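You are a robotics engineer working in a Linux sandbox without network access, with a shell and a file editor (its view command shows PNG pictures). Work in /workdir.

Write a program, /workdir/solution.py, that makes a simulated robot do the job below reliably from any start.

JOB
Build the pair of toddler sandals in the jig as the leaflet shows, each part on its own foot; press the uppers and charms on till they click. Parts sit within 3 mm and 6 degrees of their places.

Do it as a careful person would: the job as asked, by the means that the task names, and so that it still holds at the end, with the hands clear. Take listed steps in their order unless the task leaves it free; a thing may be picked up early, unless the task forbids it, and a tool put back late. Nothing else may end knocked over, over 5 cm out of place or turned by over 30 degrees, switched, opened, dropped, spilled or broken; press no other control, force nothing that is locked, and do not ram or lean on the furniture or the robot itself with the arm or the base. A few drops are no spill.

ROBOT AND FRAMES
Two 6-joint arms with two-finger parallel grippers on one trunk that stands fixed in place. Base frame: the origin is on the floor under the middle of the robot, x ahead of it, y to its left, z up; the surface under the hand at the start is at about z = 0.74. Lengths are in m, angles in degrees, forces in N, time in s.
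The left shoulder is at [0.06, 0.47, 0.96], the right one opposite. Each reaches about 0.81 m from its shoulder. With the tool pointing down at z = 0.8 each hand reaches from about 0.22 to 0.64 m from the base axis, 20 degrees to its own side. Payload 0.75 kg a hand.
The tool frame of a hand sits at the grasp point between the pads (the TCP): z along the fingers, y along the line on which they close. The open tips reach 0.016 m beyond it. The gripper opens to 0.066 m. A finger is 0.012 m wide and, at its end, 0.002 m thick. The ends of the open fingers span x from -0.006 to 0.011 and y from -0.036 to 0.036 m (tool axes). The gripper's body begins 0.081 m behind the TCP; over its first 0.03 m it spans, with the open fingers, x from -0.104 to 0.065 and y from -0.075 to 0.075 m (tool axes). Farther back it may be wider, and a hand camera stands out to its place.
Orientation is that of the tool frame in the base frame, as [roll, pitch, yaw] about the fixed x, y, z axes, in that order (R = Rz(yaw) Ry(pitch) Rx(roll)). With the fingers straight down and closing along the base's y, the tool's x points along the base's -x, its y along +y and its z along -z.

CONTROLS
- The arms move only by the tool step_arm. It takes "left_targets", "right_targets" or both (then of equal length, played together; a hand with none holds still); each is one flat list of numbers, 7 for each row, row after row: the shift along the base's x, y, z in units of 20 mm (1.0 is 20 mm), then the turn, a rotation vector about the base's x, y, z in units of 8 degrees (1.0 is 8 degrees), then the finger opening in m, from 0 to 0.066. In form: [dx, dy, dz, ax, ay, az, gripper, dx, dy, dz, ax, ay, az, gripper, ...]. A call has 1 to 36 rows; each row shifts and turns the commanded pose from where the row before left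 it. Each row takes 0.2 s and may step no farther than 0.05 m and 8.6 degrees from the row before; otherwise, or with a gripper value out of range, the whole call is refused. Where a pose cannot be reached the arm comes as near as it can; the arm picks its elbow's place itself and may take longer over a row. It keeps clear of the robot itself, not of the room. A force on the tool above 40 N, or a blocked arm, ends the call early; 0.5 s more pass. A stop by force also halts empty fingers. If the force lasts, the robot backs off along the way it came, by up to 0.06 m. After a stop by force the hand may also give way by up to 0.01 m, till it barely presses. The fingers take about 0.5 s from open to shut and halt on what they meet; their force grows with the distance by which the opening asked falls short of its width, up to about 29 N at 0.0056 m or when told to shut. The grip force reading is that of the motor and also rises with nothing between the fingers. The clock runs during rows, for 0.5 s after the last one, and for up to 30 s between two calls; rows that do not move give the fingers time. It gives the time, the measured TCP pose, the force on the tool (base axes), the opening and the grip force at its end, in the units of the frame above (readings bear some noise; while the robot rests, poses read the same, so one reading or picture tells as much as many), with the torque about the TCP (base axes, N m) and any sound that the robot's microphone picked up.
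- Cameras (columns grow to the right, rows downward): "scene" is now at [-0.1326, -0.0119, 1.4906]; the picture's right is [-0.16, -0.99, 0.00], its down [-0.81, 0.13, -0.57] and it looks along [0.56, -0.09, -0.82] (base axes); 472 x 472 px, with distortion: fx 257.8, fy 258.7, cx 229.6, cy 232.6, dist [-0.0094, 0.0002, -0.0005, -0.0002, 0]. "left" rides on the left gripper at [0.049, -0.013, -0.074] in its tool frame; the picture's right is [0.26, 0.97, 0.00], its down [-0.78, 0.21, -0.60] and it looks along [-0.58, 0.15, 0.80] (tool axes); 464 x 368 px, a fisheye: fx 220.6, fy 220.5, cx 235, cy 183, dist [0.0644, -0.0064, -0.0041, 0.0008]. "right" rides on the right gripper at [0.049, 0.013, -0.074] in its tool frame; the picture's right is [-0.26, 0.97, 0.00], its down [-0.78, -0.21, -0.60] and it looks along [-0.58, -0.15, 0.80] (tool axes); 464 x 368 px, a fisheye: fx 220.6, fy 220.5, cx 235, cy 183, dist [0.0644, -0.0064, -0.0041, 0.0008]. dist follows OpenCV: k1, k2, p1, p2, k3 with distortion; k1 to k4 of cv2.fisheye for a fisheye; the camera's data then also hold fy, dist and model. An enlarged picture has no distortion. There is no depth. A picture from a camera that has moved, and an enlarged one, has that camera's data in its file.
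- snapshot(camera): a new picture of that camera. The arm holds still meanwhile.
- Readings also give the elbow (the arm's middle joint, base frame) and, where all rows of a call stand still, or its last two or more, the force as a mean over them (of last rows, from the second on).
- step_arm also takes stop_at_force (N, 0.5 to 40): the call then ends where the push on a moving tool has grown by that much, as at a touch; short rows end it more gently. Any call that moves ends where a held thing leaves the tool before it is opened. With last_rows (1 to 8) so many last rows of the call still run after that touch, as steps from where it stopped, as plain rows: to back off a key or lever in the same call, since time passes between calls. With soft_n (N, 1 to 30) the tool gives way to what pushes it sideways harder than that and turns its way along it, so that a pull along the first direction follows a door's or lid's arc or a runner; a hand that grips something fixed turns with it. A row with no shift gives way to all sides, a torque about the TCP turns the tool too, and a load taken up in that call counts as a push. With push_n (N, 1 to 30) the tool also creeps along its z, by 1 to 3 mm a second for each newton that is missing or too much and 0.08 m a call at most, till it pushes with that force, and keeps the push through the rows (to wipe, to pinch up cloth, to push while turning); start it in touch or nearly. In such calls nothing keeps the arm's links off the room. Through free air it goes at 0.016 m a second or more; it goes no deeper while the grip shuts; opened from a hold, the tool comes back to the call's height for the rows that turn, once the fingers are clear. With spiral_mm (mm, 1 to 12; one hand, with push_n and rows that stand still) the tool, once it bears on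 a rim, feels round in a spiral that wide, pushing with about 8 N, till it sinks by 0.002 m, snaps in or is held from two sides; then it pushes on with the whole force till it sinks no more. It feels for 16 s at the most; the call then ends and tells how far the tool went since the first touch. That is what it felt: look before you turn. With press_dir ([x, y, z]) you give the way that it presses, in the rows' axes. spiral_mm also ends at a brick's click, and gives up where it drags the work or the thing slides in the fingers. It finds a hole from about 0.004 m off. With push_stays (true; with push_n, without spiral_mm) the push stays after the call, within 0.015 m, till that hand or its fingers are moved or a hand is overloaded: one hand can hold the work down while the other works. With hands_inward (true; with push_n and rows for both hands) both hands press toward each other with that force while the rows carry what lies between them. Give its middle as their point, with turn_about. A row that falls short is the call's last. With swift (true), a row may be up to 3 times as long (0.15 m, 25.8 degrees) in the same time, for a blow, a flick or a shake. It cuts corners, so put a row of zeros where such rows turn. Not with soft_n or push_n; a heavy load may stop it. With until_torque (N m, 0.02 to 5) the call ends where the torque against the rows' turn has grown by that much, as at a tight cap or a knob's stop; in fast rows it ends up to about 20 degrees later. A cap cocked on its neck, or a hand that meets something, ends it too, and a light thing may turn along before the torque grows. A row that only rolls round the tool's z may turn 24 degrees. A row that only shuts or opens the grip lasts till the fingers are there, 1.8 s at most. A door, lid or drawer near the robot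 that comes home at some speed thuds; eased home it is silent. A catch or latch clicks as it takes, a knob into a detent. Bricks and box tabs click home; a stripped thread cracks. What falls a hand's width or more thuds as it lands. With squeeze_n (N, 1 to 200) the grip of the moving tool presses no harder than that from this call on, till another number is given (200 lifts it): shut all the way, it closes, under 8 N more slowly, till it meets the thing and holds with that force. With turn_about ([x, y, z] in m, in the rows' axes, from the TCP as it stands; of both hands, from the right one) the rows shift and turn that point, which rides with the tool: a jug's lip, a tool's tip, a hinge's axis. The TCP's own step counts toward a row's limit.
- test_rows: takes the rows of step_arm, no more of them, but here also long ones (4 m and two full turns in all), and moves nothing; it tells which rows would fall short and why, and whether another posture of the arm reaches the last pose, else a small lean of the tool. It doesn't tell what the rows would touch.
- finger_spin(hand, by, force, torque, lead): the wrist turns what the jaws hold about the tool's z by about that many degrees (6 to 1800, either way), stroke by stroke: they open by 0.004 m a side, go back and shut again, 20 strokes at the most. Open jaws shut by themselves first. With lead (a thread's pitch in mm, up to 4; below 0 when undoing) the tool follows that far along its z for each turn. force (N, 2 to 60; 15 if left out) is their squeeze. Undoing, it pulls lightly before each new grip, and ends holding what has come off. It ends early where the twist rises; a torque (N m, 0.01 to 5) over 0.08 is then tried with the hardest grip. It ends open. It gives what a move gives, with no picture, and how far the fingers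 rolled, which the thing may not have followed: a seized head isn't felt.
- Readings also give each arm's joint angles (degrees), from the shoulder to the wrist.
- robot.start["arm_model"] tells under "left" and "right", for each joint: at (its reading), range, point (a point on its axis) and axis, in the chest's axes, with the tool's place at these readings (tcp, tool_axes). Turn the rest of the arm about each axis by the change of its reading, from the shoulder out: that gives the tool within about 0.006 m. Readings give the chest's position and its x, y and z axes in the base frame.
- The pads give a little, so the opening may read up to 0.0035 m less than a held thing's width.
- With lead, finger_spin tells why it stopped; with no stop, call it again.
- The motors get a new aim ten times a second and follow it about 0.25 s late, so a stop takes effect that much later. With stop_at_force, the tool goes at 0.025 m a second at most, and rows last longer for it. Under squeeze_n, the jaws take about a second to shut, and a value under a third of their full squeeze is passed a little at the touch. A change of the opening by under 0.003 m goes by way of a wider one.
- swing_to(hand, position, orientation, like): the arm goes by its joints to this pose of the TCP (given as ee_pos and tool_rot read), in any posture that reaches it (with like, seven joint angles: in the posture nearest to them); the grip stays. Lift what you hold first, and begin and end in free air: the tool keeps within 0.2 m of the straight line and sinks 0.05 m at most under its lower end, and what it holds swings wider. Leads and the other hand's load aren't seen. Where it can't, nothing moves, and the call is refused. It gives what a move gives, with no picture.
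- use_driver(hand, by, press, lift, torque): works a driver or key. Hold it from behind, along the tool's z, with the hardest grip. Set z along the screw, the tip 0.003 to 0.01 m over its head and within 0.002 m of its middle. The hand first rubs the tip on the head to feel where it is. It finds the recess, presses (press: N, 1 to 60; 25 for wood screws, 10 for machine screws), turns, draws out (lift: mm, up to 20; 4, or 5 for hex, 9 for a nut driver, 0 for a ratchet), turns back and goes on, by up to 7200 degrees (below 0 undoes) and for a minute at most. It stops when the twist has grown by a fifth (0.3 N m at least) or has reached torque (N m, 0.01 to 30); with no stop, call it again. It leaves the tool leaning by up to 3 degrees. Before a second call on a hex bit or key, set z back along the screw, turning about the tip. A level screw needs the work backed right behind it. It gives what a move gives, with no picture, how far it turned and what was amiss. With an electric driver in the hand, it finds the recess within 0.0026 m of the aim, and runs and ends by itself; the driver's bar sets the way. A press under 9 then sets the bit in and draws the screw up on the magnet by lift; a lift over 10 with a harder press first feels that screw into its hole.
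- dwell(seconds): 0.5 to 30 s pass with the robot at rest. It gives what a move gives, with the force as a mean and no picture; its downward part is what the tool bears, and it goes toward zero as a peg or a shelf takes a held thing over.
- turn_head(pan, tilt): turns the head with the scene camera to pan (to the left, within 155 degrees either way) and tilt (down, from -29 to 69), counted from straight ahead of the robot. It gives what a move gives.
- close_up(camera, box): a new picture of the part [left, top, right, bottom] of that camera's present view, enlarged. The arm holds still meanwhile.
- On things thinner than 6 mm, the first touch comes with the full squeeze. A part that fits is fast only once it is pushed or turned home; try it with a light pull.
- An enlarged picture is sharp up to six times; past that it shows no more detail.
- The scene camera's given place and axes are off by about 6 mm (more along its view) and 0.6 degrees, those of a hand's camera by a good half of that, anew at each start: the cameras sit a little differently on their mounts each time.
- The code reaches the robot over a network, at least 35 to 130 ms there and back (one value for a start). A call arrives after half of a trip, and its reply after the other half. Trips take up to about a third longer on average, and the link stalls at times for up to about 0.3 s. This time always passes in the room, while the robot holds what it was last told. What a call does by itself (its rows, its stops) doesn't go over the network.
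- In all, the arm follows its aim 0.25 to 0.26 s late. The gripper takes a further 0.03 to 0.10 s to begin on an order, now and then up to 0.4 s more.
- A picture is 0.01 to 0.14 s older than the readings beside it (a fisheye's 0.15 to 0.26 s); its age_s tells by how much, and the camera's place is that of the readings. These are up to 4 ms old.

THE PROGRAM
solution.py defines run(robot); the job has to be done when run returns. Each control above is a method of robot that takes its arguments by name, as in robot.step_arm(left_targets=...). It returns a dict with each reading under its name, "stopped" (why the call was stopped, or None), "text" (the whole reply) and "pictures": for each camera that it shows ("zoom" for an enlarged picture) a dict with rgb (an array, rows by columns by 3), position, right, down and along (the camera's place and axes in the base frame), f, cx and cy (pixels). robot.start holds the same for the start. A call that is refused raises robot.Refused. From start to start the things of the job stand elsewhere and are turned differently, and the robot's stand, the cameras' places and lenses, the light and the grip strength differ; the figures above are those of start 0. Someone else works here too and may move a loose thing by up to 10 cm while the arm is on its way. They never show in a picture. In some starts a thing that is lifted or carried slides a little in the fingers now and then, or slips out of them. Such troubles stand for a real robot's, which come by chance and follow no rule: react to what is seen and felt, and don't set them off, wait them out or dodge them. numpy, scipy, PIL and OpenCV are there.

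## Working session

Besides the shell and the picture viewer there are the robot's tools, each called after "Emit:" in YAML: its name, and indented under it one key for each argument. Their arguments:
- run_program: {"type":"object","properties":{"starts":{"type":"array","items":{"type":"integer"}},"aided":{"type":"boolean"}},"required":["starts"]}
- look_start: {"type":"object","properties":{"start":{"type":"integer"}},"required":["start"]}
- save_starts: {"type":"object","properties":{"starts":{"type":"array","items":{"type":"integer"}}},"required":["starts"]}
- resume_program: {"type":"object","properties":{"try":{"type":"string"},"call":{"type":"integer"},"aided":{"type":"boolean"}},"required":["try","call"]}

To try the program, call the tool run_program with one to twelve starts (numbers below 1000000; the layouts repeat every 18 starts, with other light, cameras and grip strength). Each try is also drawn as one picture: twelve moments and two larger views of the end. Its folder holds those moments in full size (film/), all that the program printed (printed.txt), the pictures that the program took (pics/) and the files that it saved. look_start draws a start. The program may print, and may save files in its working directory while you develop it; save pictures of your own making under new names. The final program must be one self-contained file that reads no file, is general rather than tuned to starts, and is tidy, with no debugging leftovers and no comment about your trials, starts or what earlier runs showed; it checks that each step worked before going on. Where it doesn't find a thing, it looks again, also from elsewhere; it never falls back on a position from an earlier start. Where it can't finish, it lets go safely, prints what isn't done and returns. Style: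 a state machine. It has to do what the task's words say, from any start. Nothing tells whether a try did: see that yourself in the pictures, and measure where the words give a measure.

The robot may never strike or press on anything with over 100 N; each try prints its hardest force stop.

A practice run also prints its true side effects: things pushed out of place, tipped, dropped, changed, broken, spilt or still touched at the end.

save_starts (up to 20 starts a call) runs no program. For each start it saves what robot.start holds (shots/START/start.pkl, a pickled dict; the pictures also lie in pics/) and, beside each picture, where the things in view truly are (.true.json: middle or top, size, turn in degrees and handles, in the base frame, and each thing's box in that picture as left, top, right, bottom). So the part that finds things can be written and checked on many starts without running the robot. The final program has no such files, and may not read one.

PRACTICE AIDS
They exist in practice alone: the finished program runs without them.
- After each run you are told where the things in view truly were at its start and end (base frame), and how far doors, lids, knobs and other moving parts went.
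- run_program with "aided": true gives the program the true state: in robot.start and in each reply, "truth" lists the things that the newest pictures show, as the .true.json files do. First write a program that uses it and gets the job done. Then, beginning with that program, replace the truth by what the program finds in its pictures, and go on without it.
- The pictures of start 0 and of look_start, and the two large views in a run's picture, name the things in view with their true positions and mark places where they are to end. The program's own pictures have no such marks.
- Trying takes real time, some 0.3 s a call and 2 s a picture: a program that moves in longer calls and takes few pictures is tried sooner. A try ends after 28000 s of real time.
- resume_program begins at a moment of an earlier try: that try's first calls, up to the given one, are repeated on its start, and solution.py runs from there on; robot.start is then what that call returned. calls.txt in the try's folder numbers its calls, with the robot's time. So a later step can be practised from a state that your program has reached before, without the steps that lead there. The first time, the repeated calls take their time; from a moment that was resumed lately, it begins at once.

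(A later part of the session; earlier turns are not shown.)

```bash
cd /workdir; cat src/45_find.py src/60_bench.py
```

```text
# ---------------------------------------------------------------- finding things

TABLE = 0.74
# the colour of each kind of thing, and the turn after which it looks the same again
KINDS = {'jig': ('grey', 360), 'toe cap': ('navy', 360), 'heel cup': ('navy', 360), 'strap': ('orange', 360),
         'footbed': ('teal', 360), 'outsole': ('brown', 360), 'midsole': ('white', 360),
         'ball cushion': ('yellow', 180), 'heel cushion': ('purple', 180),
         'clover': ('green', 90), 'star': ('yellow', 72), 'flower': ('pink', 60), 'heart': ('red', 360)}
SOLES, CUSHIONS = ('outsole', 'midsole', 'footbed'), ('ball cushion', 'heel cushion')
UPPERS = ('toe cap', 'heel cup', 'strap')
CLICKING = UPPERS + tuple(CHARMS)
SMALL = 0.02  # the radius below which a part needs an enlarged picture


def feet_of(kind):
    return 'LR' if kind in SOLES + UPPERS else 'L'


def stencil(picture, eye, mesh, T, shrink):
    """The mesh's colours as a shrunk picture would show them (-1: uncovered), and the patch's top left pixel."""
    points, colours = mesh.cloud(mesh.radius / 45)
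    points = apply(inverse(eye @ picture.mount) @ T, points)
    order = np.argsort(-np.einsum('ij,ij->i', points, points))
    pixels = np.round((picture.project(points[order]) + 0.5) / shrink - 0.5).astype(int)
    corner = pixels.min(0) - 4
    x, y = (pixels - corner).T
    patch = np.full((y.max() + 5, x.max() + 5), -1, np.int8)
    patch[y, x] = colours[order]
    return patch, corner


def outline_mask(picture, eye, bodies, grow):
    """The pixels that some bodies cover, grown by a few."""
    mask = np.zeros(picture.size[::-1], np.uint8)
    for body in bodies:
        points = apply(body.in_camera(picture, eye), body.mesh.vertices)
        pixels = np.round(picture.project(points)).astype(np.int32)
        for face in body.mesh.faces[picture.shows(pixels, -300)[body.mesh.faces].all(1) & (points[body.mesh.faces, 2] > 0.005).all(1)]:
            cv2.fillConvexPoly(mask, pixels[face], 1)
    return cv2.dilate(mask, np.ones((2 * grow + 1,) * 2, np.uint8)) > 0


def lying(mesh, xy, R, floor=TABLE):
    """The pose of a mesh that rests on a level floor, turned by R, with its middle above xy."""
    middle = R @ mesh.middle
    return pose((xy[0] - middle[0], xy[1] - middle[1], floor - (mesh.vertices @ R[2]).min()), R)


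def rough_matches(picture, eye, kind, mesh, poses, span):
    """Slides each pose of a mesh by up to `span` to where its colours match best; gives (score, pose), best first."""
    spot = apply(poses[0], mesh.middle)
    sharpness = picture.sharpness(eye, spot)
    shrink = max(1.0, sharpness * mesh.radius / 32)
    reach = int(sharpness * span / shrink) + 1
    pad = 200
    maps = {c: np.pad(cv2.resize(np.float32(picture.colour_map(c)), None, fx=1 / shrink, fy=1 / shrink, interpolation=cv2.INTER_AREA), pad)
            for c in np.unique(mesh.colours) if c}
    main = COLOUR[KINDS[kind][0]]
    found = []
    for T in poses:
        patch, corner = stencil(picture, eye, mesh, T, shrink)
        low, high = corner + pad - reach, corner + pad + reach + patch.shape[::-1]
        if (low < 0).any() or (high > maps[main].shape[::-1]).any():
            continue
        covered = cv2.morphologyEx((patch >= 0).astype(np.uint8), cv2.MORPH_CLOSE, np.ones((2, 2), np.uint8))
        rim = cv2.dilate(covered, np.ones((7, 7), np.uint8)) > covered
        score = sum(cv2.matchTemplate(image[low[1]:high[1], low[0]:high[0]],
                                      np.float32((patch == c) - (c == main) * 1.5 * rim), cv2.TM_CCORR)
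                    for c, image in maps.items()) / (patch > 0).sum()
        _, best, _, at = cv2.minMaxLoc(score)
        middle = apply(T, mesh.middle)
        moved = picture.ground(eye, picture.where(eye, middle) + (np.array(at) - reach) * shrink, middle[2])
        found.append((best, shifted(T, moved - middle)))
    return sorted(found, key=lambda match: -match[0])


@lru_cache(maxsize=None)
def toppled_lies(kind, foot):
    """The turns in which a part can come to rest on its side or back: those in which its weight is lowest."""
    mesh, k = mesh_for(kind, foot), np.arange(1500) + 0.5
    z = 1 - k / 750
    ups = ring(np.sqrt(1 - z * z)[:, None] * np.c_[np.cos(2.39996 * k), np.sin(2.39996 * k)], z)
    centre = mesh.cloud(1.5 * MM)[0].mean(0) if kind in UPPERS else mesh.middle
    height = ((centre - mesh.vertices) @ ups.T).max(0)
    rests = height <= np.where(ups @ ups.T > np.cos(np.radians(15)), height, np.inf).min(1)
    rests &= (z < 0.7) & ((z > -0.7) | (kind in UPPERS)) & (kind not in SOLES)
    return [Rotation.align_vectors([UP], [up])[0].as_matrix() for up in ups[rests]]


def rests_seen_as(mesh, T, picture, eye, terrain):
    """Bodies that a picture shows like a mesh at T: flat on what is lowest or highest under it, or aslant between."""
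    middle, points = apply(T, mesh.middle), apply(T, mesh.cloud(2 * MM)[0])
    sight = (eye @ picture.mount)[:3, 3] - middle
    low, high = np.percentile(terrain.under(points), (15, 99.5))
    guesses = [(low, 0.02, 8 * (tilt_of(T) > 1) + 0.02)]
    if high - low > 3 * MM:
        guesses += [(high, *guesses[0][1:]), ((low + high) / 2, (high - low) / 2 / MM, 15)]
    bodies = []
    for floor, z, tilt in guesses:
        guess = shifted(T, sight / sight[2] * (floor - points[:, 2].min()))
        bodies.append(Body(mesh, guess, flat_doubt(guess, 4, 15, z + tilt / 4, tilt)))
        bodies[-1].askew = tilt > 1
    return bodies


def identify(picture, eye, kind, foot, point, span, others=(), terrain=None):
    """The body of this kind and foot that best fits the picture near a point; its `score` tells how well.

    It lies upright on the table, or, given the terrain, in any way and on anything."""
    mesh, floor = mesh_for(kind, foot), TABLE
    turns = [turn('z', yaw) for yaw in range(0, KINDS[kind][1], 12)]
    if terrain:
        turns += [turn('z', yaw) @ lie for lie in toppled_lies(kind, foot) for yaw in range(0, 360, 12)]
        floor = np.median(terrain.under(ring(oval(point[:2], mesh.radius / 2), 0)))
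        point = picture.ground(eye, picture.where(eye, point), floor + mesh.middle[2])
    most = (4 if kind in UPPERS + ('jig',) else 2) * (2 if terrain else 1)
    starts, tried = [], []
    for rough, T in rough_matches(picture, eye, kind, mesh, [lying(mesh, point, R, floor) for R in turns], span):
        if len(starts) == most or rough < max([0.2] + [0.7 * b.rough for b in tried]):
            break
        if all(gap(other, T)[1] > 25 for other in starts):
            doubt = flat_doubt(T, 4, 30 if kind in CUSHIONS else 10, z=8 if kind == 'jig' else 0.02)
            step = max(1.0, picture.sharpness(eye, T[:3, 3]) * MM)
            for body in rests_seen_as(mesh, T, picture, eye, terrain) if terrain else [Body(mesh, T, doubt)]:
                fit([picture], eye, None, [body, *others], (6 * step, 4 * step, 3, 2.5), spacing=3 if mesh.radius < 0.05 else 5)
                body.rough, body.score = rough, body.support + 0.3 * rough - 0.05 * body.askew
                tried.append(body)
            starts.append(body.T)
    return max(tried, key=lambda b: b.score, default=None)


def colours_round(picture, eye, T, loop):
    """The colours that a picture shows along a loop (mm) on top of a flat part."""
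    return picture.sample(picture.where(eye, apply(T, ring(loop, THICK) * MM))[None])


def face_down(picture, eye, T):
    """Tells whether a charm shows its socket, which makes a dark spot in its middle."""
    spot, face = (colours_round(picture, eye, T, oval((0, 0), radius)).mean() for radius in (1.5, 4.5))
    print('      face_down', spot / face)  #LOG
    return spot < 0.85 * face


def overlap(picture, eye, kind, seat):
    """The shares of its hole and of the hole's rim that a cushion covers, and the side on which it covers the rim."""
    hole = S[kind.replace('cushion', 'hole')][2:]
    inner, rim = oval((0, 0), *(hole - 5), n=48), oval((0, 0), *(hole + 0.8), n=48)
    covers = [likeness(cv2.cvtColor(colours_round(picture, eye, seat, loop), cv2.COLOR_RGB2HSV)[0], COLOUR[KINDS[kind][0]])
              for loop in (inner, rim)]
    side = seat[:3, :2] @ (covers[1] @ rim)
    return covers[0].mean(), covers[1].mean(), side / max(np.linalg.norm(side), 1e-9)


def flat_doubt(T, xy, yaw, z=0.02, tilt=0.02):
    """Covariance of a pose that can slide and turn on a level surface."""
    R = block_diag(T[:3, :3].T, T[:3, :3].T)
    return R @ np.diag(spread(xy, z, tilt, yaw) ** 2) @ R.T


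def blobs(mask, least):
    """The innermost pixel of each patch of a mask that has at least so many pixels, largest first."""
    count, labels, stats, _ = cv2.connectedComponentsWithStats(mask.astype(np.uint8))
    depth = cv2.GaussianBlur(mask.astype(np.float32), (0, 0), 6)
    order = [k for k in np.argsort(-stats[:, 4]) if k and stats[k, 4] >= least]
    return [np.unravel_index((depth * (labels == k)).argmax(), mask.shape)[::-1] for k in order]


def largest(mask):
    contours, _ = cv2.findContours(mask.astype(np.uint8), cv2.RETR_EXTERNAL, cv2.CHAIN_APPROX_NONE)
    return max(contours, key=cv2.contourArea)[:, 0] if contours else None


def find_furniture(picture, eye):
    """The corners of the table's top, and the two lower corners of the leaflet (None where it isn't seen)."""
    cell = 0.004
    grid = np.stack([*np.meshgrid(np.arange(0.05, 1.15, cell), np.arange(-1.0, 1.0, cell), indexing='ij')], -1)
    pixels = picture.where(eye, np.dstack([grid, np.full(grid.shape[:2], TABLE)]))
    hsv = cv2.cvtColor(picture.sample(pixels), cv2.COLOR_RGB2HSV)
    wood = (likeness(hsv, COLOUR['wood']) > 0.4) & picture.shows(pixels)
    top = largest(cv2.morphologyEx(wood.astype(np.uint8), cv2.MORPH_OPEN, np.ones((3, 3), np.uint8)))
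    if top is None:
        return None, None
    corners = cv2.boxPoints(cv2.minAreaRect(top))
    inside = cv2.fillConvexPoly(np.zeros(wood.shape, np.uint8), np.round(corners).astype(np.int32), 1) > 0
    paper = largest(cv2.morphologyEx(((hsv[..., 1] < 0.2) & (hsv[..., 2] > 0.45) & inside).astype(np.uint8), cv2.MORPH_CLOSE, np.ones((2, 2), np.uint8)))
    table = grid[0, 0] + corners[:, ::-1].astype(float) * cell
    if paper is None:
        return table, None
    sheet = cv2.fillPoly(np.zeros(wood.shape, np.uint8), [paper], 1)
    sheet = cv2.morphologyEx(cv2.morphologyEx(sheet, cv2.MORPH_CLOSE, np.ones((1, 25), np.uint8)), cv2.MORPH_OPEN, np.ones((3, 45), np.uint8))
    points = grid[sheet > 0]
    if not len(points):
        return table, None
    return table, np.array([points[(points @ (-2, side)).argmax()] for side in (1, -1)])


def refind_held(pictures, eye, body, others):
    """Finds a part that has slid between the fingers."""
    reach = min(body.mesh.radius / 3, 0.012)
    moves = [pose((x * reach, 0, z * reach)) for x in (-1, -0.5, 0, 0.5, 1) for z in (0, 0.5)]
    moves += [pose((0, 0, 0.012), turn('y', angle)) @ pose((0, 0, -0.012)) for angle in (-30, -15, 15, 30) if body.mesh.radius > SMALL]
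    tries = [Body(body.mesh, move @ body.prior, 4 * body.doubt, carried=True) for move in moves]
    for trial in tries:
        fit(pictures[:1], eye, None, [trial, *(b for b in others if b.carried)], (10, 6, 4, 2.5), spacing=6)
    best = max(tries, key=lambda trial: trial.support)
    if best.support > body.support + 0.1:
        body.T = body.prior = best.T


# ---------------------------------------------------------------- the bench and what lies on it

# the leaflet's steps in their order, and its charms: the foot and the upper that each one goes on
STEPS = ('outsole', 'midsole', 'ball cushion', 'heel cushion', 'footbed', 'toe cap', 'heel cup', 'strap')
CHARM_PLACES = {'clover': ('L', 'toe cap'), 'star': ('L', 'strap'), 'flower': ('R', 'toe cap'), 'heart': ('R', 'strap')}
SEARCH_ORDER = (('grey', ('jig',)), ('navy', ('toe cap', 'heel cup')), ('orange', ('strap',)), ('teal', ('footbed',)),
                ('cyan', UPPERS), ('brown', ('outsole',)), ('white', ('midsole',)), ('yellow', ('ball cushion', 'star')),
                ('purple', ('heel cushion',)), ('green', ('clover',)), ('pink', ('flower',)), ('red', ('heart',)))
CONFUSABLE = ({'teal', 'cyan'}, {'brown', 'orange'}, {'orange', 'red'}, {'red', 'pink'})


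class Part:
    """A thing of the job. T is its pose in the room, or None while that is not known."""

    def __init__(self, kind, foot):
        self.kind, self.foot = kind, foot
        self.shape = (kind, foot if foot in feet_of(kind) else 'L')
        self.mesh = mesh_for(*self.shape)
        self.name = kind if kind == 'jig' else {'L': 'left ', 'R': 'right '}[foot] + kind
        self.colours = {KINDS[kind][0], 'cyan'} if kind in UPPERS else {KINDS[kind][0]}
        self.small = self.mesh.radius < SMALL
        self.T, self.state, self.support = None, 'loose', 0.0
        self.examined = False  # a hand's camera has told its foot and its lie
        self.fallen = False  # it may lie in any way and on anything
        self.askew = False  # it doesn't lie level
        self.last_seen = None
        self.tries = self.misses = self.faults = 0
        self.shunned = []  # the holds in which it wouldn't go home

    def middle(self):
        return apply(self.T, self.mesh.middle)

    def doubt(self, in_focus):
        """How far a new picture may correct its pose."""
        if self.kind == 'jig':
            return None
        yaw = np.degrees(1 / (self.mesh.radius / MM))
        if self.state == 'placed':
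            return flat_doubt(self.T, 1.5, 2 * yaw, 1.5, yaw) if in_focus else flat_doubt(self.T, 0.4, 0.4 * yaw)
        if in_focus:
            return flat_doubt(self.T, 3, 3 * yaw, 3, 2 * yaw) if self.askew else flat_doubt(self.T, 3, 3 * yaw)
        return flat_doubt(self.T, 1, yaw)


class Bench:
    """The table as the scene camera shows it."""

    def __init__(self, robot):
        self.robot = robot
        self.jig = Part('jig', 'L')
        self.parts = [Part(kind, foot) for kind in STEPS for foot in 'LR']
        self.parts += [Part(kind, foot) for kind, (foot, _) in CHARM_PLACES.items()]
        self.table = self.leaflet = None

    def part(self, kind, foot):
        return next(p for p in self.parts if (p.kind, p.foot) == (kind, foot))

    def known(self):
        return [p for p in [self.jig] + self.parts if p.T is not None and p.state != 'held']

    def fastened(self):
        return [p for p in self.parts if p.state == 'placed' and p.kind in CLICKING]

    def screens(self, point, reach, without=None):
        """Bodies for the known things round a point, to tell what they hide."""
        return [Body(p.mesh, p.T, mute=True) for p in self.known()
                if p is not without and np.linalg.norm(p.middle() - point) < p.mesh.radius + reach]

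    def furniture(self):
        """Outlines and heights of the robot's own stand and of the leaflet."""
        blocks = [(np.array([(-0.1, -1), (0.18, -1), (0.18, 1), (-0.1, 1)]), 0.83)]
        blocks += [(oval((SHOULDER[0], SHOULDER[1] * side), 0.11), 1.05) for side in SIDES.values()]
        if self.leaflet is not None:
            a, b = self.leaflet
            along = (a - b) / np.linalg.norm(a - b)
            back = np.array([along[1], -along[0]])
            a, b = a + 0.012 * along - 0.008 * back, b - 0.012 * along - 0.008 * back
            blocks.append((np.array([a, b, b + 0.17 * back, a + 0.17 * back]), TABLE + 0.33))
        return blocks

    def seat(self, part):
        """Where a part belongs, given where the things that bear it are."""
        if part.kind in CHARMS:
            upper = self.part(CHARM_PLACES[part.kind][1], part.foot)
            return upper.T @ pose(UP * S[upper.kind + ' stud'][2] * MM)
        mirror = np.array([1 if part.foot == 'L' else -1, 1, 1]) * MM
        if part.kind == 'outsole':
            _, _, thick, foot_x, foot_y, _ = S['jig']
            return self.jig.T @ pose(mirror * (-foot_x, foot_y, thick))
        xy = {'ball cushion': S['ball hole'], 'heel cushion': S['heel hole'], 'toe cap': S['toe cap stud'],
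              'strap': S['strap stud'], 'heel cup': pegs()[2].mean(0)}.get(part.kind, (0, 0))
        sole = 'footbed' if part.kind in UPPERS else 'outsole' if part.kind == 'midsole' else 'midsole'
        return self.part(sole, part.foot).T @ pose(mirror * (*xy[:2], 0 if part.kind in CUSHIONS else THICK))

    def seats(self, part):
        """All poses at which a part may be let go over its seat. A cushion falls the rest of the way into its hole."""
        fall = 5.4 * MM if part.kind in CUSHIONS else 0
        return np.array([self.seat(part) @ flat(0, 0, fall, yaw) for yaw in range(0, 360, KINDS[part.kind][1])])

    def seat_near(self, part, T):
        return min((self.seat(part) @ flat(0, 0, 0, yaw) for yaw in range(0, 360, KINDS[part.kind][1])), key=lambda seat: gap(seat, T)[1])

    def overview(self, pan, tilt):
        """Turns the head and finds the table and the leaflet."""
        self.robot.turn_head(pan=pan, tilt=tilt)
        self.view = Picture(self.robot.snapshot(camera='scene')['pictures']['scene'])
        self.eye, self.view.mount = self.view.stated, np.eye(4)
        self.table, self.leaflet = find_furniture(self.view, self.eye)

    def zoom(self, point, half):
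        """An enlarged picture of what lies within `half` of a point."""
        side = half * self.view.sharpness(self.eye, point)
        centre = np.clip(self.view.where(self.eye, point), side, self.view.size - side)
        reply = self.robot.close_up(camera='scene', box=np.r_[centre - side, centre + side].tolist())
        picture = Picture(reply['pictures']['zoom'], self.view.gain)
        picture.mount = inverse(self.view.stated) @ picture.stated
        return picture

    def on_table(self, picture, eye):
        """The pixels that show the table's top or what lies on it, without the leaflet."""
        pixels = np.mgrid[:picture.size[1], :picture.size[0]][::-1].transpose(1, 2, 0)
        xy = picture.ground(eye, pixels[::4, ::4], TABLE + 0.005)[..., :2]
        inside = depth_inside(self.table, xy) > 0.008
        if self.leaflet is not None:
            inside &= depth_inside(np.r_[self.leaflet, self.leaflet[::-1] * 2 - (eye @ picture.mount)[:2, 3]], xy) < -0.015
        return cv2.resize(inside.astype(np.uint8), tuple(picture.size), interpolation=cv2.INTER_NEAREST) > 0

    def tiles(self, which=slice(None)):
        """Enlarged pictures that cover the table, each with the spot in its middle."""
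        along = np.linspace(self.table[:, 1].min() + 0.17, self.table[:, 1].max() - 0.17, 4)
        spots = [np.array([self.table[:, 0].mean() - 0.06, y, TABLE]) for y in along[which]]
        return [(self.zoom(spot, 0.26), spot) for spot in spots]

    def refresh(self, tiles):
        """Searches for the loose parts that are missing or no longer where they were."""
        for part in self.known():
            if part.state == 'loose' and part is not self.jig:
                tile, _ = min(tiles, key=lambda tile: abs(tile[1][1] - part.middle()[1]))
                body = Body(part.mesh, part.T, part.doubt(True))
                fit([tile], self.eye, None, [body, *self.screens(body.middle(), 0.1, part)], (5, 3, 2.5), spacing=3)
                print('      refresh', part.name, round(body.support, 2), body.seen, np.round((body.T - part.T)[:2, 3] / MM, 1))  #LOG
                if body.support < 0.5:
                    part.T = None
        self.search([p for p in self.parts if p.T is None], tiles)

    def traces(self, picture, eye, part):
        """Points at which a picture shows a colour of a part where nothing known has it; the largest patches first."""
        mask = np.zeros(picture.size[::-1], bool)
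        for colour in part.colours:
            alike = {colour}.union(*(pair for pair in CONFUSABLE if colour in pair))
            bodies = [Body(p.mesh, p.T) for p in self.known() if p.colours & alike]
            mask |= (picture.colour_map(COLOUR[colour]) > 0.5) & ~outline_mask(picture, eye, bodies, 4)
        mask = cv2.morphologyEx((mask & self.on_table(picture, eye)).astype(np.uint8), cv2.MORPH_OPEN, np.ones((3, 3), np.uint8))
        scale = part.mesh.radius * picture.sharpness(eye, picture.ground(eye, picture.centre, TABLE))
        return [picture.ground(eye, pixel, TABLE + part.mesh.middle[2]) for pixel in blobs(mask, 0.05 * scale ** 2)[:2]]

    def search(self, wanted, tiles):
        """Looks for some parts that lie upright on the table; gives the pictures in which it found them."""
        for part in wanted:
            part.T, part.examined, part.askew = None, False, False
        bodies = [Body(p.mesh, p.T, mute=True) for p in self.known()]
        free = [self.on_table(tile, self.eye) & ~outline_mask(tile, self.eye, bodies, 2) for tile, _ in tiles]
        sightings, pictures = [], []
        for colour, kinds in SEARCH_ORDER:
            parts = [p for p in wanted if p.kind in kinds]
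            shapes = list(dict.fromkeys(p.shape for p in parts))
            for (tile, spot), unexplained in zip(tiles, free):
                mask = tile.colour_map(COLOUR[colour]) > 0.5
                for _ in range(6):
                    if sum(any(seen[s].score > 0.75 for s in shapes if s in seen) for seen in sightings) >= len(parts):
                        break
                    radius = min(p.mesh.radius for p in parts)
                    scale = radius * tile.sharpness(self.eye, spot)
                    found = blobs(mask & unexplained, 0.12 * scale ** 2)
                    if not found:
                        break
                    mask &= cv2.circle(np.ones(mask.shape, np.uint8), tuple(map(int, found[0])), int(scale / 2), 0, -1) > 0
                    point = tile.ground(self.eye, found[0], TABLE + parts[0].mesh.middle[2])
                    picture = self.zoom(point, max(0.15, 1.5 * radius))
                    matches = self.matches(picture, shapes, point, 0.01 + 0.7 * radius, bodies)
                    if matches:
                        best = max(matches.values(), key=lambda body: body.score)
                        bodies.append(Body(best.mesh, best.T, mute=True))
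                        sightings.append(matches)
                        pictures.append(picture)
                        for (other, _), pixels in zip(tiles, free):
                            pixels &= ~outline_mask(other, self.eye, [best], 3)
        scores = np.array([[seen[p.shape].score if p.shape in seen else 0 for seen in sightings] for p in wanted], ndmin=2)
        for i, j in zip(*linear_sum_assignment(scores, maximize=True)):
            if scores[i, j] > 0.75 * wanted[i].fallen:
                wanted[i].T = sightings[j][wanted[i].shape].T
        self.sightings = sightings  #LOG
        return pictures

    def matches(self, picture, shapes, point, span, bodies):
        """Those of some shapes that fit the picture near a point, other than where something known lies."""
        near = [b for b in bodies if np.linalg.norm(b.middle() - point) < b.mesh.radius + 2 * span + 0.06]
        found = {shape: identify(picture, self.eye, *shape, point, span, near) for shape in shapes}
        return {shape: body for shape, body in found.items() if body and body.score > 0.5
                and all(np.linalg.norm(body.middle() - b.middle()) > 0.4 * min(b.mesh.radius, body.mesh.radius) for b in near)}

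    def calibrate(self, pictures, reaches):
        """Sets the scene camera so that the parts, whose sizes are known, all lie on the table."""
        parts = self.known()
        poses = [flat(*p.T[:2, 3], TABLE, yaw_of(p.T)) for p in parts]
        bodies = [Body(p.mesh, T, flat_doubt(T, 20, 3)) for p, T in zip(parts, poses)]
        self.eye, _ = fit(pictures, self.eye, spread(4, 6, 0.6, 0.6), bodies, reaches, spacing=6)
        for part, body in zip(parts, bodies):
            part.T = body.T
        self.table, self.leaflet = find_furniture(self.view, self.eye)
        return bodies

    def survey(self, pan, tilt):
        """Finds the table, the jig and the parts with the head turned one way; tells whether the jig is in view."""
        self.overview(pan, tilt)
        if self.table is None:
            return False
        pictures = self.search([self.jig], self.tiles(slice(1, 3))) or self.search([self.jig], self.tiles())
        if self.jig.T is None:
            return False
        self.calibrate(pictures, (12, 8, 5, 3, 2.5))
        pictures = self.search(self.parts, self.tiles())
        self.calibrate(pictures[::2], (4, 3, 2.5, 2.5))
        return True
```

```bash
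cd /workdir; cat src/70_arm.py
```

```text
# ---------------------------------------------------------------- one arm

WIDEST = 0.066
SAG = np.array([0, 1.6, 0.64, 0.5, 0.45, 0])  # degrees by which gravity pulls each joint off its command
FRICTION = np.array([0.33, 0.42, 0.37, 0.1, 0.07, 0.15])  # degrees by which each joint trails its command
SHOULDER_FRICTION = 0.38  # what the shoulder's load adds to that
STIFFNESS = np.array([200, 270, 230, 60, 120, 25])  # N m to the radian
# what the readings don't tell: the joints' zeros, the arm's stand, the tool's seat and an error that varies with posture
DRIFT = spread(0.9, 0.9, 0.25, 0.25)
UNKNOWNS = np.r_[np.full(6, 1.2), spread(6, 3, 0.15, 0.15), spread(1, 1, 0.3, 0.3), DRIFT]


def read_pose(reply, hand):
    return pose(reply[hand + '_ee_pos'], Rotation.from_euler('xyz', reply[hand + '_tool_rot'], degrees=True).as_matrix())


class Mishap(Exception):
    """A move ended early: the hand met something or lost its load."""


class Ear:
    """Keeps count of the snaps that hold. A pop is a snap that comes undone."""

    def __init__(self):
        self.holding, self.clicked = 0, False

    def listen(self, reply):
        for sound in re.findall('snap|click|pop', str(reply.get('heard'))):
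            self.holding += -1 if sound == 'pop' else 1
            self.clicked |= sound != 'pop'
        return reply


class Arm:
    """Moves a hand to true poses. Each picture of its camera teaches it how far its readings are off."""

    def __init__(self, robot, hand, ear):
        self.robot, self.hand, self.side, self.ear = robot, hand, SIDES[hand], ear
        self.take(robot.start)
        self.opening = WIDEST
        self.command = read_pose(robot.start, hand)
        self.gain = None
        self.stated_mount = inverse(self.command) @ Picture(robot.start['pictures'][hand]).stated
        self.mount = pose((0.0485, -0.0129 * self.side, -0.074), turn('z', 90 - 14.85 * self.side) @ turn('x', -36.65))
        self.errors, self.covariance, self.looked_at = np.zeros(24), np.diag(UNKNOWNS ** 2), self.q
        self.lag = np.zeros(6)
        self.held, self.hold, self.hold_doubt, self.parked = None, None, None, False

    def take(self, reply):
        self.reply = self.ear.listen(reply)
        self.q = joints_at(self.side, read_pose(reply, self.hand))
        self.width = reply[self.hand + '_width']
        self.force = np.array(reply[self.hand + '_wrist_force'])

    # -- where the tool truly is

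    def _memory(self, q):
        return np.exp(-np.sum(((q - self.looked_at) / 35) ** 2))

    def true_at(self, q, errors=None):
        e = self.errors if errors is None else errors
        return twist(e[6:12]) @ tool_at(self.side, q + e[:6]) @ twist(e[12:18] + self._memory(q) * e[18:])

    def tool(self):
        return self.true_at(self.q)

    def joints_for(self, T):
        """The readings at which the tool is truly at T."""
        e = self.errors
        q = self.looked_at
        for _ in range(3):
            q = joints_at(self.side, inverse(twist(e[6:12])) @ T @ inverse(twist(e[12:18] + self._memory(q) * e[18:]))) - e[:6]
        return q

    def expect(self):
        """Carries the estimate over to the present posture; gives the tool's pose, its slopes and its covariance."""
        keep = np.r_[np.ones(18), np.full(6, self._memory(self.q))]
        self.errors, self.looked_at = self.errors * keep, self.q
        self.covariance = self.covariance * np.outer(keep, keep)
        self.covariance[18:, 18:] += np.diag(DRIFT ** 2) * (1.1 - keep[-1] ** 2)
        T = self.tool()
        slopes = np.array([untwist(inverse(T) @ self.true_at(self.q, self.errors + 1e-5 * d)) / 1e-5 for d in np.eye(24)]).T
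        return T, slopes, slopes @ self.covariance @ slopes.T

    def learn(self, expected, seen, covariance):
        T, slopes, before = expected
        gain = self.covariance @ slopes.T @ np.linalg.inv(before)
        self.errors = self.errors + gain @ untwist(inverse(T) @ seen)
        self.covariance = self.covariance - gain @ (before - covariance) @ gain.T
        self.errors[18:] += untwist(inverse(self.tool()) @ seen)

    # -- its camera

    def snapshot(self):
        time.sleep(0.5)  # a picture is older than the readings
        data = self.ear.listen(self.robot.snapshot(camera=self.hand))['pictures'][self.hand]
        if self.gain is None:
            self.gain = wood_gain(data['rgb'])
        picture = Picture(data, self.gain)
        picture.mount = self.mount
        self.q = joints_at(self.side, picture.stated @ inverse(self.stated_mount))
        MOVES.append(dict(hand=self.hand, late=self.q))  #LOG
        return picture

    def zoom(self, view, eye, point, half):
        """An enlarged picture of what lies within `half` of a point, taken where `view` was."""
        side = min(half * view.sharpness(eye, point), view.size[1] / 2 - 1)
        centre = np.clip(view.where(eye, point), side, view.size - side)
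        reply = self.ear.listen(self.robot.close_up(camera=self.hand, box=np.r_[centre - side, centre + side].tolist()))
        picture = Picture(reply['pictures']['zoom'], view.gain)
        picture.mount = self.mount @ inverse(view.stated) @ picture.stated
        return picture

    def fingers(self):
        return Body(fingers_mesh(self.width), np.eye(4), carried=True, mute=True)

    def calibrate(self):
        """Finds how the camera sits on the hand, from the fingers at two openings."""
        camera, doubt = self.mount, np.diag(spread(3, 3, 0.3, 0.3) ** 2)
        for opening in (WIDEST, 0.012):
            self.grip(opening)
            picture = self.snapshot()
            picture.mount = np.eye(4)
            fingers = Body(fingers_mesh(self.width), np.eye(4))
            camera, doubt = fit([picture], camera, doubt, [fingers], (16, 10, 6, 4, 2.5), spacing=3)
            print('calibrate', self.hand, self.width, fingers.support, untwist(inverse(self.mount) @ camera) * [1e3, 1e3, 1e3, 57.3, 57.3, 57.3])  #LOG
        self.mount = camera

    # -- moving

    def swing(self, T):
        """Goes to a pose by the robot's own means, which also sets the command to a known value."""
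        angles = Rotation.from_matrix(T[:3, :3]).as_euler('xyz', degrees=True)
        self.take(self.robot.swing_to(hand=self.hand, position=T[:3, 3].tolist(), orientation=angles.tolist(),
                                      like=np.insert(joints_at(self.side, T), 2, 0).tolist()))
        self.command = T

    def send(self, commands, swift=False, **options):
        """Steps the command through some poses."""
        if not np.isfinite(commands).all():
            raise Mishap('a pose is out of reach')
        rows, scale = [], 3 if swift else 1
        for T in commands:
            distance, angle = gap(self.command, T)
            n = int(max(distance / 0.048, angle / 8.3) / scale) + 1
            spin = np.degrees(Rotation.from_matrix(T[:3, :3] @ self.command[:3, :3].T).as_rotvec())
            rows += [np.r_[(T[:3, 3] - self.command[:3, 3]) / 0.02 / n, spin / 8 / n, self.opening]] * n
            self.command = T
        if swift:
            options['swift'] = True
        for first in range(0, len(rows), 36):
            self.take(self.robot.step_arm(**{self.hand + '_targets': np.ravel(rows[first:first + 36]).tolist()}, **options))
            if self.reply['stopped']:
                self.command = tool_at(self.side, self.command_for(self.q, 0))
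                raise Mishap(self.reply['stopped'])

    def command_for(self, q, way):
        """The command that brings the joints to q when they get there in the given directions."""
        pull = levers(q)
        friction = FRICTION + SHOULDER_FRICTION * np.abs(pull) * (np.arange(6) == 1)
        return q - SAG * pull + way * friction + self.lag

    def follow(self, path, swift=False):
        """Goes through some sets of joint readings, and ends on a command that lets no joint creep on."""
        ways = np.clip(np.diff([self.q, *path], axis=0) / 0.03, -1, 1)
        start = self.q  #LOG
        commands = [tool_at(self.side, self.command_for(q, way)) for q, way in zip(path, ways)]
        self.send(commands + commands[-1:] * 3 + [tool_at(self.side, self.command_for(path[-1], 0))], swift)
        MOVES.append(dict(hand=self.hand, start=start, path=np.array(path), ways=ways, end=self.q, force=self.force, lag=self.lag, t=self.reply['time']))  #LOG

    def line(self, T, step=0.012):
        """Takes the tool straight to a pose, slowing down at the end."""
        start = self.tool()
        distance, angle = gap(start, T)
        n = int(max(distance / step, angle / 6)) + 2
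        shares = np.linspace(0, 1, n + 1)[1:]
        self.follow([self.joints_for(blend(start, T, s)) for s in (shares + np.sin(shares * np.pi / 2)) / 2])

    def miss(self, T):
        """How far the tool is off a pose; height counts half, and a degree counts as a millimetre."""
        tool = self.tool()
        return np.linalg.norm(np.r_[(T - tool)[:3, 3] * (1, 1, 0.5), gap(T, tool)[1] * MM])

    def settle(self, T, tolerance, step=0.012):
        """Goes to a pose in free air, and corrects what the joints' friction leaves of the way."""
        self.line(T, step)
        misses = [self.miss(T) / MM]  #LOG
        for slack in (1, 1.3, 1.6, 2):
            if self.miss(T) < slack * tolerance:
                break
            self.lag = np.clip(self.lag + 0.4 * (self.joints_for(T) - self.q), -0.25, 0.25)
            self.line(T)
            misses.append(self.miss(T) / MM)  #LOG
        print('      settle', np.array(misses))  #LOG

    def over(self, T):
        """How far the tool is above a pose."""
        return (self.tool() - T)[2, 3]

    def lower(self, T, stride):
        """Goes down to a pose a stride at a time, and ends early where the tool doesn't follow."""
        start = self.over(T)
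        for height in np.linspace(start, 0, int(max(start, 0) / stride) + 2)[1:]:
            self.line(above(T, height), step=0.004)
            if self.over(T) > height + 0.003:
                break

    def rise(self, height):
        self.line(above(self.tool(), height), step=0.015)

    def bearing(self, q, force, way=None):
        """The command at which the tool bears straight down with about this force on what it touches at the readings q."""
        torque = np.degrees(jacobian(self.side, q)[2]) * -force
        way = np.clip(torque, -1, 1) if way is None else way
        return tool_at(self.side, self.command_for(q, way) + np.degrees(torque / STIFFNESS))

    def press(self, force):
        T = self.bearing(self.q, force)
        self.send([blend(self.command, T, 0.5), T, T])

    def rub(self, start, shifts, force, until=None):
        """Draws the tool through some shifts from a pose, bearing on what it touches, at most till a test holds."""
        path = [self.q] + [self.joints_for(shifted(start, shift)) for shift in shifts]
        commands = [self.bearing(q, force, np.clip((q - before) / 0.03, -1, 1)) for before, q in zip(path, path[1:])]
        stretch = 6 if until else len(commands)
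        for first in range(0, len(commands), stretch):
            self.send(commands[first:first + stretch])
            if until and until():
                break

    def wiggle(self, centre, radius, force, until=None):
        """Feels round a pose, at the tool's present height, in a spiral out and in again."""
        t = np.linspace(0, 1, 36)
        spiral = radius * np.sin(np.pi * t) * np.array([np.cos(7 * np.pi * t), np.sin(7 * np.pi * t), 0 * t])
        self.rub(above(centre, self.over(centre)), spiral.T, force, until)

    def grip(self, opening):
        self.opening = float(np.clip(opening, 0, WIDEST))
        self.send([self.command])
```

```bash
cd /workdir; cat src/80_plan.py
```

```text
# ---------------------------------------------------------------- room for the hand

def box_points(x, y, z, spacing):
    """Points (m) on the faces of a box given in mm."""
    grid = np.stack(np.meshgrid(*[np.linspace(a, b, int((b - a) / spacing) + 2) for a, b in (x, y, z)], indexing='ij'), -1)
    outer = np.ones(grid.shape[:3], bool)
    outer[1:-1, 1:-1, 1:-1] = False
    return grid[outer] * MM


# the gripper's rail, camera, bracket and wrist in the tool's axes
HAND_BODY = np.concatenate([box_points((-24, 22), (-75, 75), (-111, -80), 10), box_points((20, 66), (-32, 32), (-100, -60), 10),
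                            box_points((-104, -24), (-30, 30), (-150, -106), 10), box_points((-35, 35), (-35, 35), (-235, -111), 20)])


def finger_points():
    """Points on the edges of one shut finger, closest at its tip."""
    sections = finger_sections(0)[0]
    back = np.r_[0:14:1.5, 14:40:2.5, 40:97:5]
    rings = np.array([[np.interp(back, sections[0, 0, 2] - sections[:, 0, 2], sections[:, k, i]) for i in range(3)] for k in range(4)])
    return np.concatenate([subdivide(corners, 6) for corners in rings.transpose(2, 0, 1)]) * MM


FINGER = finger_points()


def fingers_at(opening):
    one = FINGER + (0, opening / 2, 0)
    return np.r_[one, one * (1, -1, 1)]


class Terrain:
    """The height of everything round the table, in cells of a millimetre, also grown by some margins."""

    CORNER, CELLS = np.array([-0.1, -1.0]), (1200, 2000)
    MARGINS = (1, 2, 3, 5)

    def __init__(self, bench, without=None):
        height = np.full(self.CELLS, TABLE, np.float32)
        for part in bench.known():
            if part is not without:
                points = apply(part.T, part.mesh.cloud(0.7 * MM)[0])
                np.maximum.at(height, self.cells(points), points[:, 2])
        for outline, top in bench.furniture():
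            cv2.fillConvexPoly(height, np.array(self.cells(outline)[::-1], np.int32).T.copy(), top)
        self.height = {r: cv2.dilate(height, cv2.getStructuringElement(cv2.MORPH_ELLIPSE, (2 * r + 1,) * 2)) for r in self.MARGINS}
        self.height[12] = cv2.dilate(height, np.ones((21, 21), np.uint8))

    def cells(self, points):
        index = np.clip(((points[..., :2] - self.CORNER) / MM).astype(int), 0, np.subtract(self.CELLS, 1))
        return index[..., 0], index[..., 1]

    def under(self, points, margin=1):
        return self.height[margin][self.cells(points)]

    def headroom(self, points, margin):
        return (points[..., 2] - self.under(points, margin)).min(-1)

    def finger_room(self, tool, opening):
        """The margin (mm) that the fingers keep at a pose and on their way straight down to it."""
        points = apply(tool, fingers_at(opening))
        return max([0] + [r for r in self.MARGINS if self.headroom(points, r) > 0.3 * MM])

    def body_room(self, side, tool):
        """How far the gripper's body and the forearm stay above things."""
        q = joints_at(side, tool)
        elbow = SHOULDER * (1, side, 1) + UPPER_ARM * (turn('z', -side * q[0]) @ turn('y', q[1] + CRANK))[:, 2]
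        axis = np.linspace(tool[:3, 3] - HAND * tool[:3, 2], elbow, 12)[:-3]
        forearm = (axis[:, None] + ring(oval((0, 0), 0.04, n=8), -0.035)).reshape(-1, 3)
        return self.headroom(np.r_[apply(tool, HAND_BODY), forearm], 12)


# ---------------------------------------------------------------- grasps

LEANS = (-30, -15, 0, 12, 22, 30, 36, 42)  # of the tool about its closing line; above zero the camera gets overhead
LOWEST = np.array([-168, -90, 27, -150, 14, -170])
HIGHEST = np.array([168, 67, 150, 150, 118, 170])


def pinch(middle, angle, lean, tip):
    """The tool's pose with its fingertips either side of a point, closing in some direction, their ends at a height."""
    R = turn('z', angle - 90) @ turn('y', 180 + lean)
    points = FINGER @ R.T
    points = points[points[:, 2] < points[:, 2].min() + 0.004]
    touch = points.mean(0) - R[:, 1] * (points.mean(0) @ R[:, 1])
    return pose((middle[0] - touch[0], middle[1] - touch[1], tip - points[:, 2].min()), R)


class Grasp:
    """The tool's pose in a part's axes, and the part's width between the fingers."""

    def __init__(self, T, width, cost=0.0):
        self.T, self.width, self.cost = T, width, cost

    def fouls(self, mesh):
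        """Tells whether the fingers would meet the part anywhere but near their tips."""
        x, y, z = (apply(inverse(self.T), mesh.cloud(1.5 * MM)[0]) / MM).T
        sections = np.reshape(S['finger'], (-1, 5))[::-1]
        back, front, inner, outer = (np.interp(z, sections[:, 0], column) for column in sections.T[1:])
        out = np.abs(y) - self.width / MM / 2
        return ((z < 16.5) & (x > back - 1) & (x < front + 1) & (out > inner + 0.8 - np.clip(4 - z, 0, 15) / 10) & (out < outer + 6)).any()


def span(points, through, angle, low, high):
    """The middle and the width of what two fingertips meet of some points along a line, between two heights."""
    R = turn('z', angle)[:2, :2]
    along, aside = ((points[:, :2] - through) @ R).T
    along = along[(np.abs(aside) < 0.005) & (points[:, 2] > low) & (points[:, 2] < high)]
    if not len(along):
        return through, 0.0
    return through + R[:, 0] * (along.max() + along.min()) / 2, along.max() - along.min()


def grip_lines(kind):
    """Lines along which the fingers may close: a point (mm), a direction, the tips' height (mm) and a cost."""
    if kind in SOLES:
        return [(-2, -19, 2, 1.5, 0), (-2, -13, 0, 1.5, 0.4), (-2, -27, 2, 1.5, 0.4), (-2, -37, 2, 1.5, 2), (-2, -58, 0, 1.5, 4)]
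    if kind in CUSHIONS:  # near its long axis an oval tends to turn in the grip
        return [(0, 0, angle, 3.8, 0.6 * abs(np.sin(np.radians(angle)))) for angle in range(0, 180, 15)]
    if kind in UPPERS:
        return [{'toe cap': (0, -3.6, 3, 2, 0), 'heel cup': (0, -2, 0, 6, 0), 'strap': (0, 0, -4, 2, 0)}[kind]]
    # a charm lies stillest between the fingers where it is narrowest
    mesh = mesh_for(kind, 'L')
    middle = mesh.middle[:2] * (kind == 'heart')
    angles = np.arange(0, 180, 6)
    widths = np.array([span(mesh.cloud(0.7 * MM)[0], middle, angle, 0, 1)[1] for angle in angles])
    return [(*(middle / MM), angle, 1.5, 1.5 * (width - widths.min()) / MM) for angle, width in zip(angles, widths)]


@lru_cache(maxsize=None)
def grasps_for(kind, foot):
    """An upper may also be taken with one finger higher than the other, which gives the arm more reach."""
    mesh, mirror = mesh_for(kind, foot), 1 if foot == 'L' else -1
    grasps, leans = [], (22, 28, 34) if kind in CUSHIONS else LEANS
    for roll in (0, -9, 9) if kind in UPPERS else (0,):
        rolled = pose(R=turn('y', roll))
        points = apply(rolled, mesh.cloud(0.7 * MM)[0])
        for x, y, angle, tip, cost in grip_lines(kind):
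            tip = (tip + 0.5 * abs(roll)) * MM
            middle, width = span(points, np.array([x * mirror, y]) * MM, angle * mirror, tip, tip + 6 * MM)
            grasps += [Grasp(inverse(rolled) @ pinch(middle, angle * mirror + about, lean, tip), width,
                             cost + 0.8 * abs(roll) + ((lean - 26) / 22) ** 2) for about in (0, 180) for lean in leans]
    return [grasp for grasp in grasps if grasp.width < WIDEST - 0.004 and not grasp.fouls(mesh)]


def strain(side, tools):
    """The cost of the arm's posture at some poses and just above them; infinite where it can't get there."""
    cost = 0
    for rise in (0, 0.06):
        raised = tools.copy()
        raised[..., 2, 3] += rise
        q = joints_at(side, raised)
        room = np.minimum(q - LOWEST, HIGHEST - q)
        cost = cost + np.where((room > 0).all(-1), (np.clip(1 - room / (15, 15, 25, 60, 20, 15), 0, 1) ** 2).sum(-1), np.inf)
    return cost


class Leg:
    """One carrying of a part: by which arm, in which grasp, with which openings and to where."""

    def __init__(self, arm, grasp, wide, ajar, goal, final):
        self.arm, self.grasp, self.wide, self.ajar, self.goal, self.final = arm, grasp, wide, ajar, goal, final
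        self.failures = 0

    def upright(self):
        return tilt_of(self.goal) < 1


def clearance_cost(terrain, side, tool, width, slack):
    """The cost of a tight fit of the hand at a pose, and the best opening there."""
    body = terrain.body_room(side, tool)
    if not body > 0.006:
        return np.inf, 0
    options = [(min(terrain.finger_room(tool, opening), (opening - width) / 2 / MM + slack), opening)
               for opening in np.minimum(width + np.array([5, 7, 10]) * MM, WIDEST)]
    room, opening = max(options)
    return (np.inf if room < 1 else 10 / room ** 2) + max(0, 1 - body / 0.025) * 2, opening


def resting_places(bench, terrain, part):
    """Poses on free table at which a part can be set down on its way."""
    grid = np.mgrid[0.25:0.62:0.015, -0.54:0.55:0.015].reshape(2, -1).T
    hull = cv2.convexHull(np.float32(part.mesh.vertices[:, :2]))[:, 0]
    outline = ring(cv2.approxPolyDP(hull, 0.001, True)[:, 0], 0) - part.mesh.middle * (1, 1, 0)
    outline = np.concatenate([subdivide(outline, 3) * k for k in (1, 0.6, 0.2)]) + UP * (TABLE + 0.001)
    places = []
    for yaw in np.arange(0, KINDS[part.kind][1], 20 if part.mesh.radius > 0.03 else 45):
        R = turn('z', yaw)
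        points = outline @ R.T + ring(grid, 0)[:, None]
        free = grid[(terrain.headroom(points, 12) > 0) & (depth_inside(bench.table, points[..., :2]).min(1) > 0.02)]
        _, first = np.unique(np.round(free / np.where(np.abs(free[:, 1:]) < 0.25, 0.04, 0.1)), axis=0, return_index=True)
        places += [lying(part.mesh, xy, R) for xy in free[first]]
    return np.array(places).reshape(-1, 4, 4)


class Route:
    """The cheapest way to bring a part to one of some poses, with rests on the table where one grasp won't do.

    Holds are pairs of an arm and a grasp. Room for the hand is checked only where a cheap route needs it."""

    REST = 6

    def __init__(self, bench, arms, part, held=None):
        """`held` is the hold in which the part is already, if it is in a hand."""
        self.bench, self.part = bench, part
        self.holds = [(arm, grasp) for arm in arms for grasp in grasps_for(*part.shape)] + [held] * bool(held)
        self.terrain = Terrain(bench, without=part)
        self.places = np.concatenate([[part.T], bench.seats(part)])
        self.ends = len(self.places)
        self.cost, self.openings, self.screened = self.price(self.places), {}, set()
        for shunned_arm, shunned_grasp in part.shunned:
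            self.cost[[arm is shunned_arm and gap(grasp.T, shunned_grasp.T)[1] < 20 for arm, grasp in self.holds], 1:] += 9
        if held:
            self.cost[:-1, 0], self.cost[-1, 0] = np.inf, 0
            self.openings[len(self.holds) - 1, 0] = WIDEST

    def price(self, places):
        tools = np.array([grasp.T for _, grasp in self.holds])[:, None]
        sides = np.array([arm.side for arm, _ in self.holds])
        cost = np.zeros((len(tools), len(places)), np.float32)
        for chunk in np.array_split(np.arange(len(tools)), 1 + cost.size // 50000):
            for side in np.unique(sides[chunk]):
                rows = chunk[sides[chunk] == side]
                cost[rows] = strain(side, places @ tools[rows])
        return cost + np.float32([[grasp.cost / 2 + 0.5] for _, grasp in self.holds])

    def check(self, hold, place):
        arm, grasp = self.holds[hold]
        if hold not in self.screened and place >= self.ends:
            self.screened.add(hold)
            points = apply(grasp.T, HAND_BODY[::7]) @ self.places[self.ends:, :3, :3].transpose(0, 2, 1) + self.places[self.ends:, None, :3, 3]
            self.cost[hold, self.ends:][self.terrain.headroom(points, 12) < 0.006] = np.inf
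        extra, self.openings[hold, place] = clearance_cost(self.terrain, arm.side, self.places[place] @ grasp.T, grasp.width,
                                                           2 if 0 < place < self.ends else 0)
        self.cost[hold, place] += extra - 0.5

    def cheapest(self, most_rests):
        """The cost of the best route as far as it is known, and its steps as pairs of a hold and a place."""
        cost, ends = self.cost, self.ends
        to_go, onward = [cost[:, 1:ends].min(1)], []
        for _ in range(most_rests):
            onward.append(cost[:, ends:] + to_go[-1][:, None])
            to_go.append((cost[:, ends:] + onward[-1].min(0)).min(1) + self.REST)
        totals = np.array(to_go) + cost[:, 0]
        rests, hold = np.unravel_index(totals.argmin(), totals.shape)
        steps = [(hold, 0)]
        for ahead in onward[:rests][::-1]:
            place = (cost[hold, ends:] + ahead.min(0)).argmin()
            steps += [(hold, ends + place), (ahead[:, place].argmin(), ends + place)]
            hold = steps[-1][0]
        return totals.min(), steps + [(hold, 1 + cost[hold, 1:ends].argmin())]

    def settle(self, most_rests):
        for attempt in range(400):
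            total, steps = self.cheapest(most_rests)
            if not np.isfinite(total):
                break
            for step in steps:
                if step not in self.openings:
                    self.check(*step)
            checked = sum(self.cost[step] for step in steps) + self.REST * (len(steps) // 2 - 1)
            if checked < total + 0.02 * attempt + 0.01:
                return checked, steps
        return np.inf, None

    def first_leg(self):
        for step in zip(*np.nonzero(np.isfinite(self.cost))):
            if step[1] == 0 and step not in self.openings:
                self.check(*step)
        best = self.settle(0)
        if best[0] > self.REST + 2:
            rests = resting_places(self.bench, self.terrain, self.part)
            self.places, self.cost = np.concatenate([self.places, rests]), np.c_[self.cost, self.price(rests)]
            for most_rests in (1, 2) if len(rests) else ():
                if best[0] > self.REST * most_rests + 2:
                    best = min(best, self.settle(most_rests), key=lambda route: route[0])
        total, steps = best
        if steps is None:
            return None
        (hold, _), (_, place) = steps[:2]
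        leg = Leg(*self.holds[hold], self.openings[steps[0]], self.openings[steps[1]], self.places[place], place < self.ends)
        leg.total, leg.route = total, [(self.holds[h][0].hand, round(np.degrees(np.arcsin(self.holds[h][1].T[2, 0]))), round(float(self.cost[h, p]), 1), np.round(self.places[p][:2, 3], 2).tolist(), round(self.holds[h][1].width / MM)) for h, p in steps]  #LOG
        return leg


def plan_righting(bench, arms, part):
    """A leg that lays a fallen part on free table, turned as near upright as the hand can lean."""
    terrain, mesh = Terrain(bench, without=part), part.mesh
    points = apply(part.T, mesh.cloud(0.7 * MM)[0])
    low, tall = points[:, 2].min(), np.ptp(points[:, 2])
    options = []
    for angle, tip in product(range(0, 360, 10), {low + max(1.5 * MM, share * tall - 4 * MM) for share in (0.25, 0.5)}):
        middle, width = span(points, part.middle()[:2], angle, tip, tip + 8 * MM)
        for lean, then in product((-42, -30, -15, 0, 15, 30, 42), repeat=2):
            swung = turn('z', angle - 90) @ turn('y', then - lean) @ turn('z', 90 - angle)
            tilt = tilt_of(swung @ part.T[:3, :3])
            if 0 < width < WIDEST - 0.004 and tilt < max(tilt_of(part.T) - 45, 20):
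                cost = tilt / 10 + (abs(lean) + abs(then)) / 60 + width / 0.01 + abs(tip + 4 * MM - low - tall / 2) / 0.01
                options.append((cost, pinch(middle, angle, lean, tip), width, swung))
    spots = np.unique(np.round(resting_places(bench, terrain, part)[:, :2] @ np.r_[mesh.middle, 1], 3), axis=0)
    for _, tool, width, swung in sorted(options, key=lambda option: option[0]) if len(spots) else ():
        grasp = Grasp(inverse(part.T) @ tool, width)
        for arm in arms:
            if np.isfinite(strain(arm.side, tool)) and not grasp.fouls(mesh):
                cost, wide = clearance_cost(terrain, arm.side, tool, width, 0)
                leg = np.isfinite(cost) and lay_down(terrain, arm, part, grasp, wide, swung, spots)
                if leg:
                    return leg
    return None


def lay_down(terrain, arm, part, grasp, wide, swung, spots):
    """The leg that ends with a part swung round on one of some spots, where the hand could also take it up as before."""
    goals, befores = (np.array([lying(part.mesh, xy, turn('z', yaw) @ R) for xy in spots for yaw in range(0, 360, 30)])
                      for R in (swung @ part.T[:3, :3], part.T[:3, :3]))
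    goals[:, 2, 3] += max(0, TABLE + MM - apply(goals[0] @ grasp.T, fingers_at(grasp.width))[:, 2].min())
    cost = strain(arm.side, goals @ grasp.T) + np.minimum(strain(arm.side, befores @ grasp.T), 5)
    for k in np.argsort(cost)[:min(40, np.isfinite(cost).sum())]:
        extra, ajar = clearance_cost(terrain, arm.side, goals[k] @ grasp.T, grasp.width, 0)
        if extra < 2.5:
            leg = Leg(arm, grasp, wide, ajar, goals[k], False)
            leg.route = ['righting', arm.hand, round(tilt_of(part.T)), round(tilt_of(goals[k])), goals[k][:2, 3], cost[k], grasp.width]  #LOG
            return leg
    return None


# ---------------------------------------------------------------- touches

def plan_touch(bench, arms, spots, pulls=lambda arm: [np.zeros(3)]):
    """An arm, a pose of its shut fingertips on one of some spots, and one of the pulls that it may make from there.

    `spots` are pairs of a point and a cost; `pulls` gives them for an arm, and the one that leads most to it is best."""
    terrain, options = Terrain(bench), []
    poses = [(pinch(spot, angle, lean, spot[2]), cost + ((lean - 26) / 30) ** 2)
             for spot, cost in spots for angle in range(0, 360, 20) for lean in LEANS]
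    tools, costs = map(np.array, zip(*poses))
    for arm in arms:
        inward = (SHOULDER * (1, arm.side, 1) - spots[0][0]) * (1, 1, 0)
        for pull in pulls(arm):
            cost = costs + strain(arm.side, tools) + strain(arm.side, pose(pull) @ tools) - 40 * pull @ inward / np.linalg.norm(inward)
            options += [(c, arm, tool, pull) for c, tool in zip(cost, tools) if np.isfinite(c)]
    for _, arm, tool, pull in sorted(options, key=lambda option: option[0]):
        if (terrain.headroom(apply(tool, fingers_at(0)), 3) > -MM
                and all(terrain.body_room(arm.side, shifted(tool, share * pull)) > 0.008 for share in (0, 0.3, 0.6, 1))):
            return arm, tool, pull
    return None


def plan_drag(bench, arms, part):
    """A touch that draws a flat part over free table towards an arm."""
    others = Terrain(bench, without=part)
    outline = apply(part.T, part.mesh.cloud(8 * MM)[0]) * (1, 1, 0) + UP * (TABLE + MM)

    def pulls(arm):
        inward = (SHOULDER * (1, arm.side, 1) - part.middle()) * (1, 1, 0)
        for veer, length in product(range(-60, 61, 20), (0.04, 0.07, 0.1)):
            pull = turn('z', veer) @ inward * length / np.linalg.norm(inward)
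            swept = np.concatenate([outline + share * pull for share in (0.3, 0.6, 1)])
            if others.headroom(swept, 12) > 0 and depth_inside(bench.table, swept[:, :2]).min() > 0.01:
                yield pull

    along = (6, 62, -10, -30, -72) if part.kind in SOLES else (0,)
    return plan_touch(bench, arms, [(apply(part.T, np.array([0, y, THICK]) * MM), abs(y) / 60) for y in along], pulls)
```

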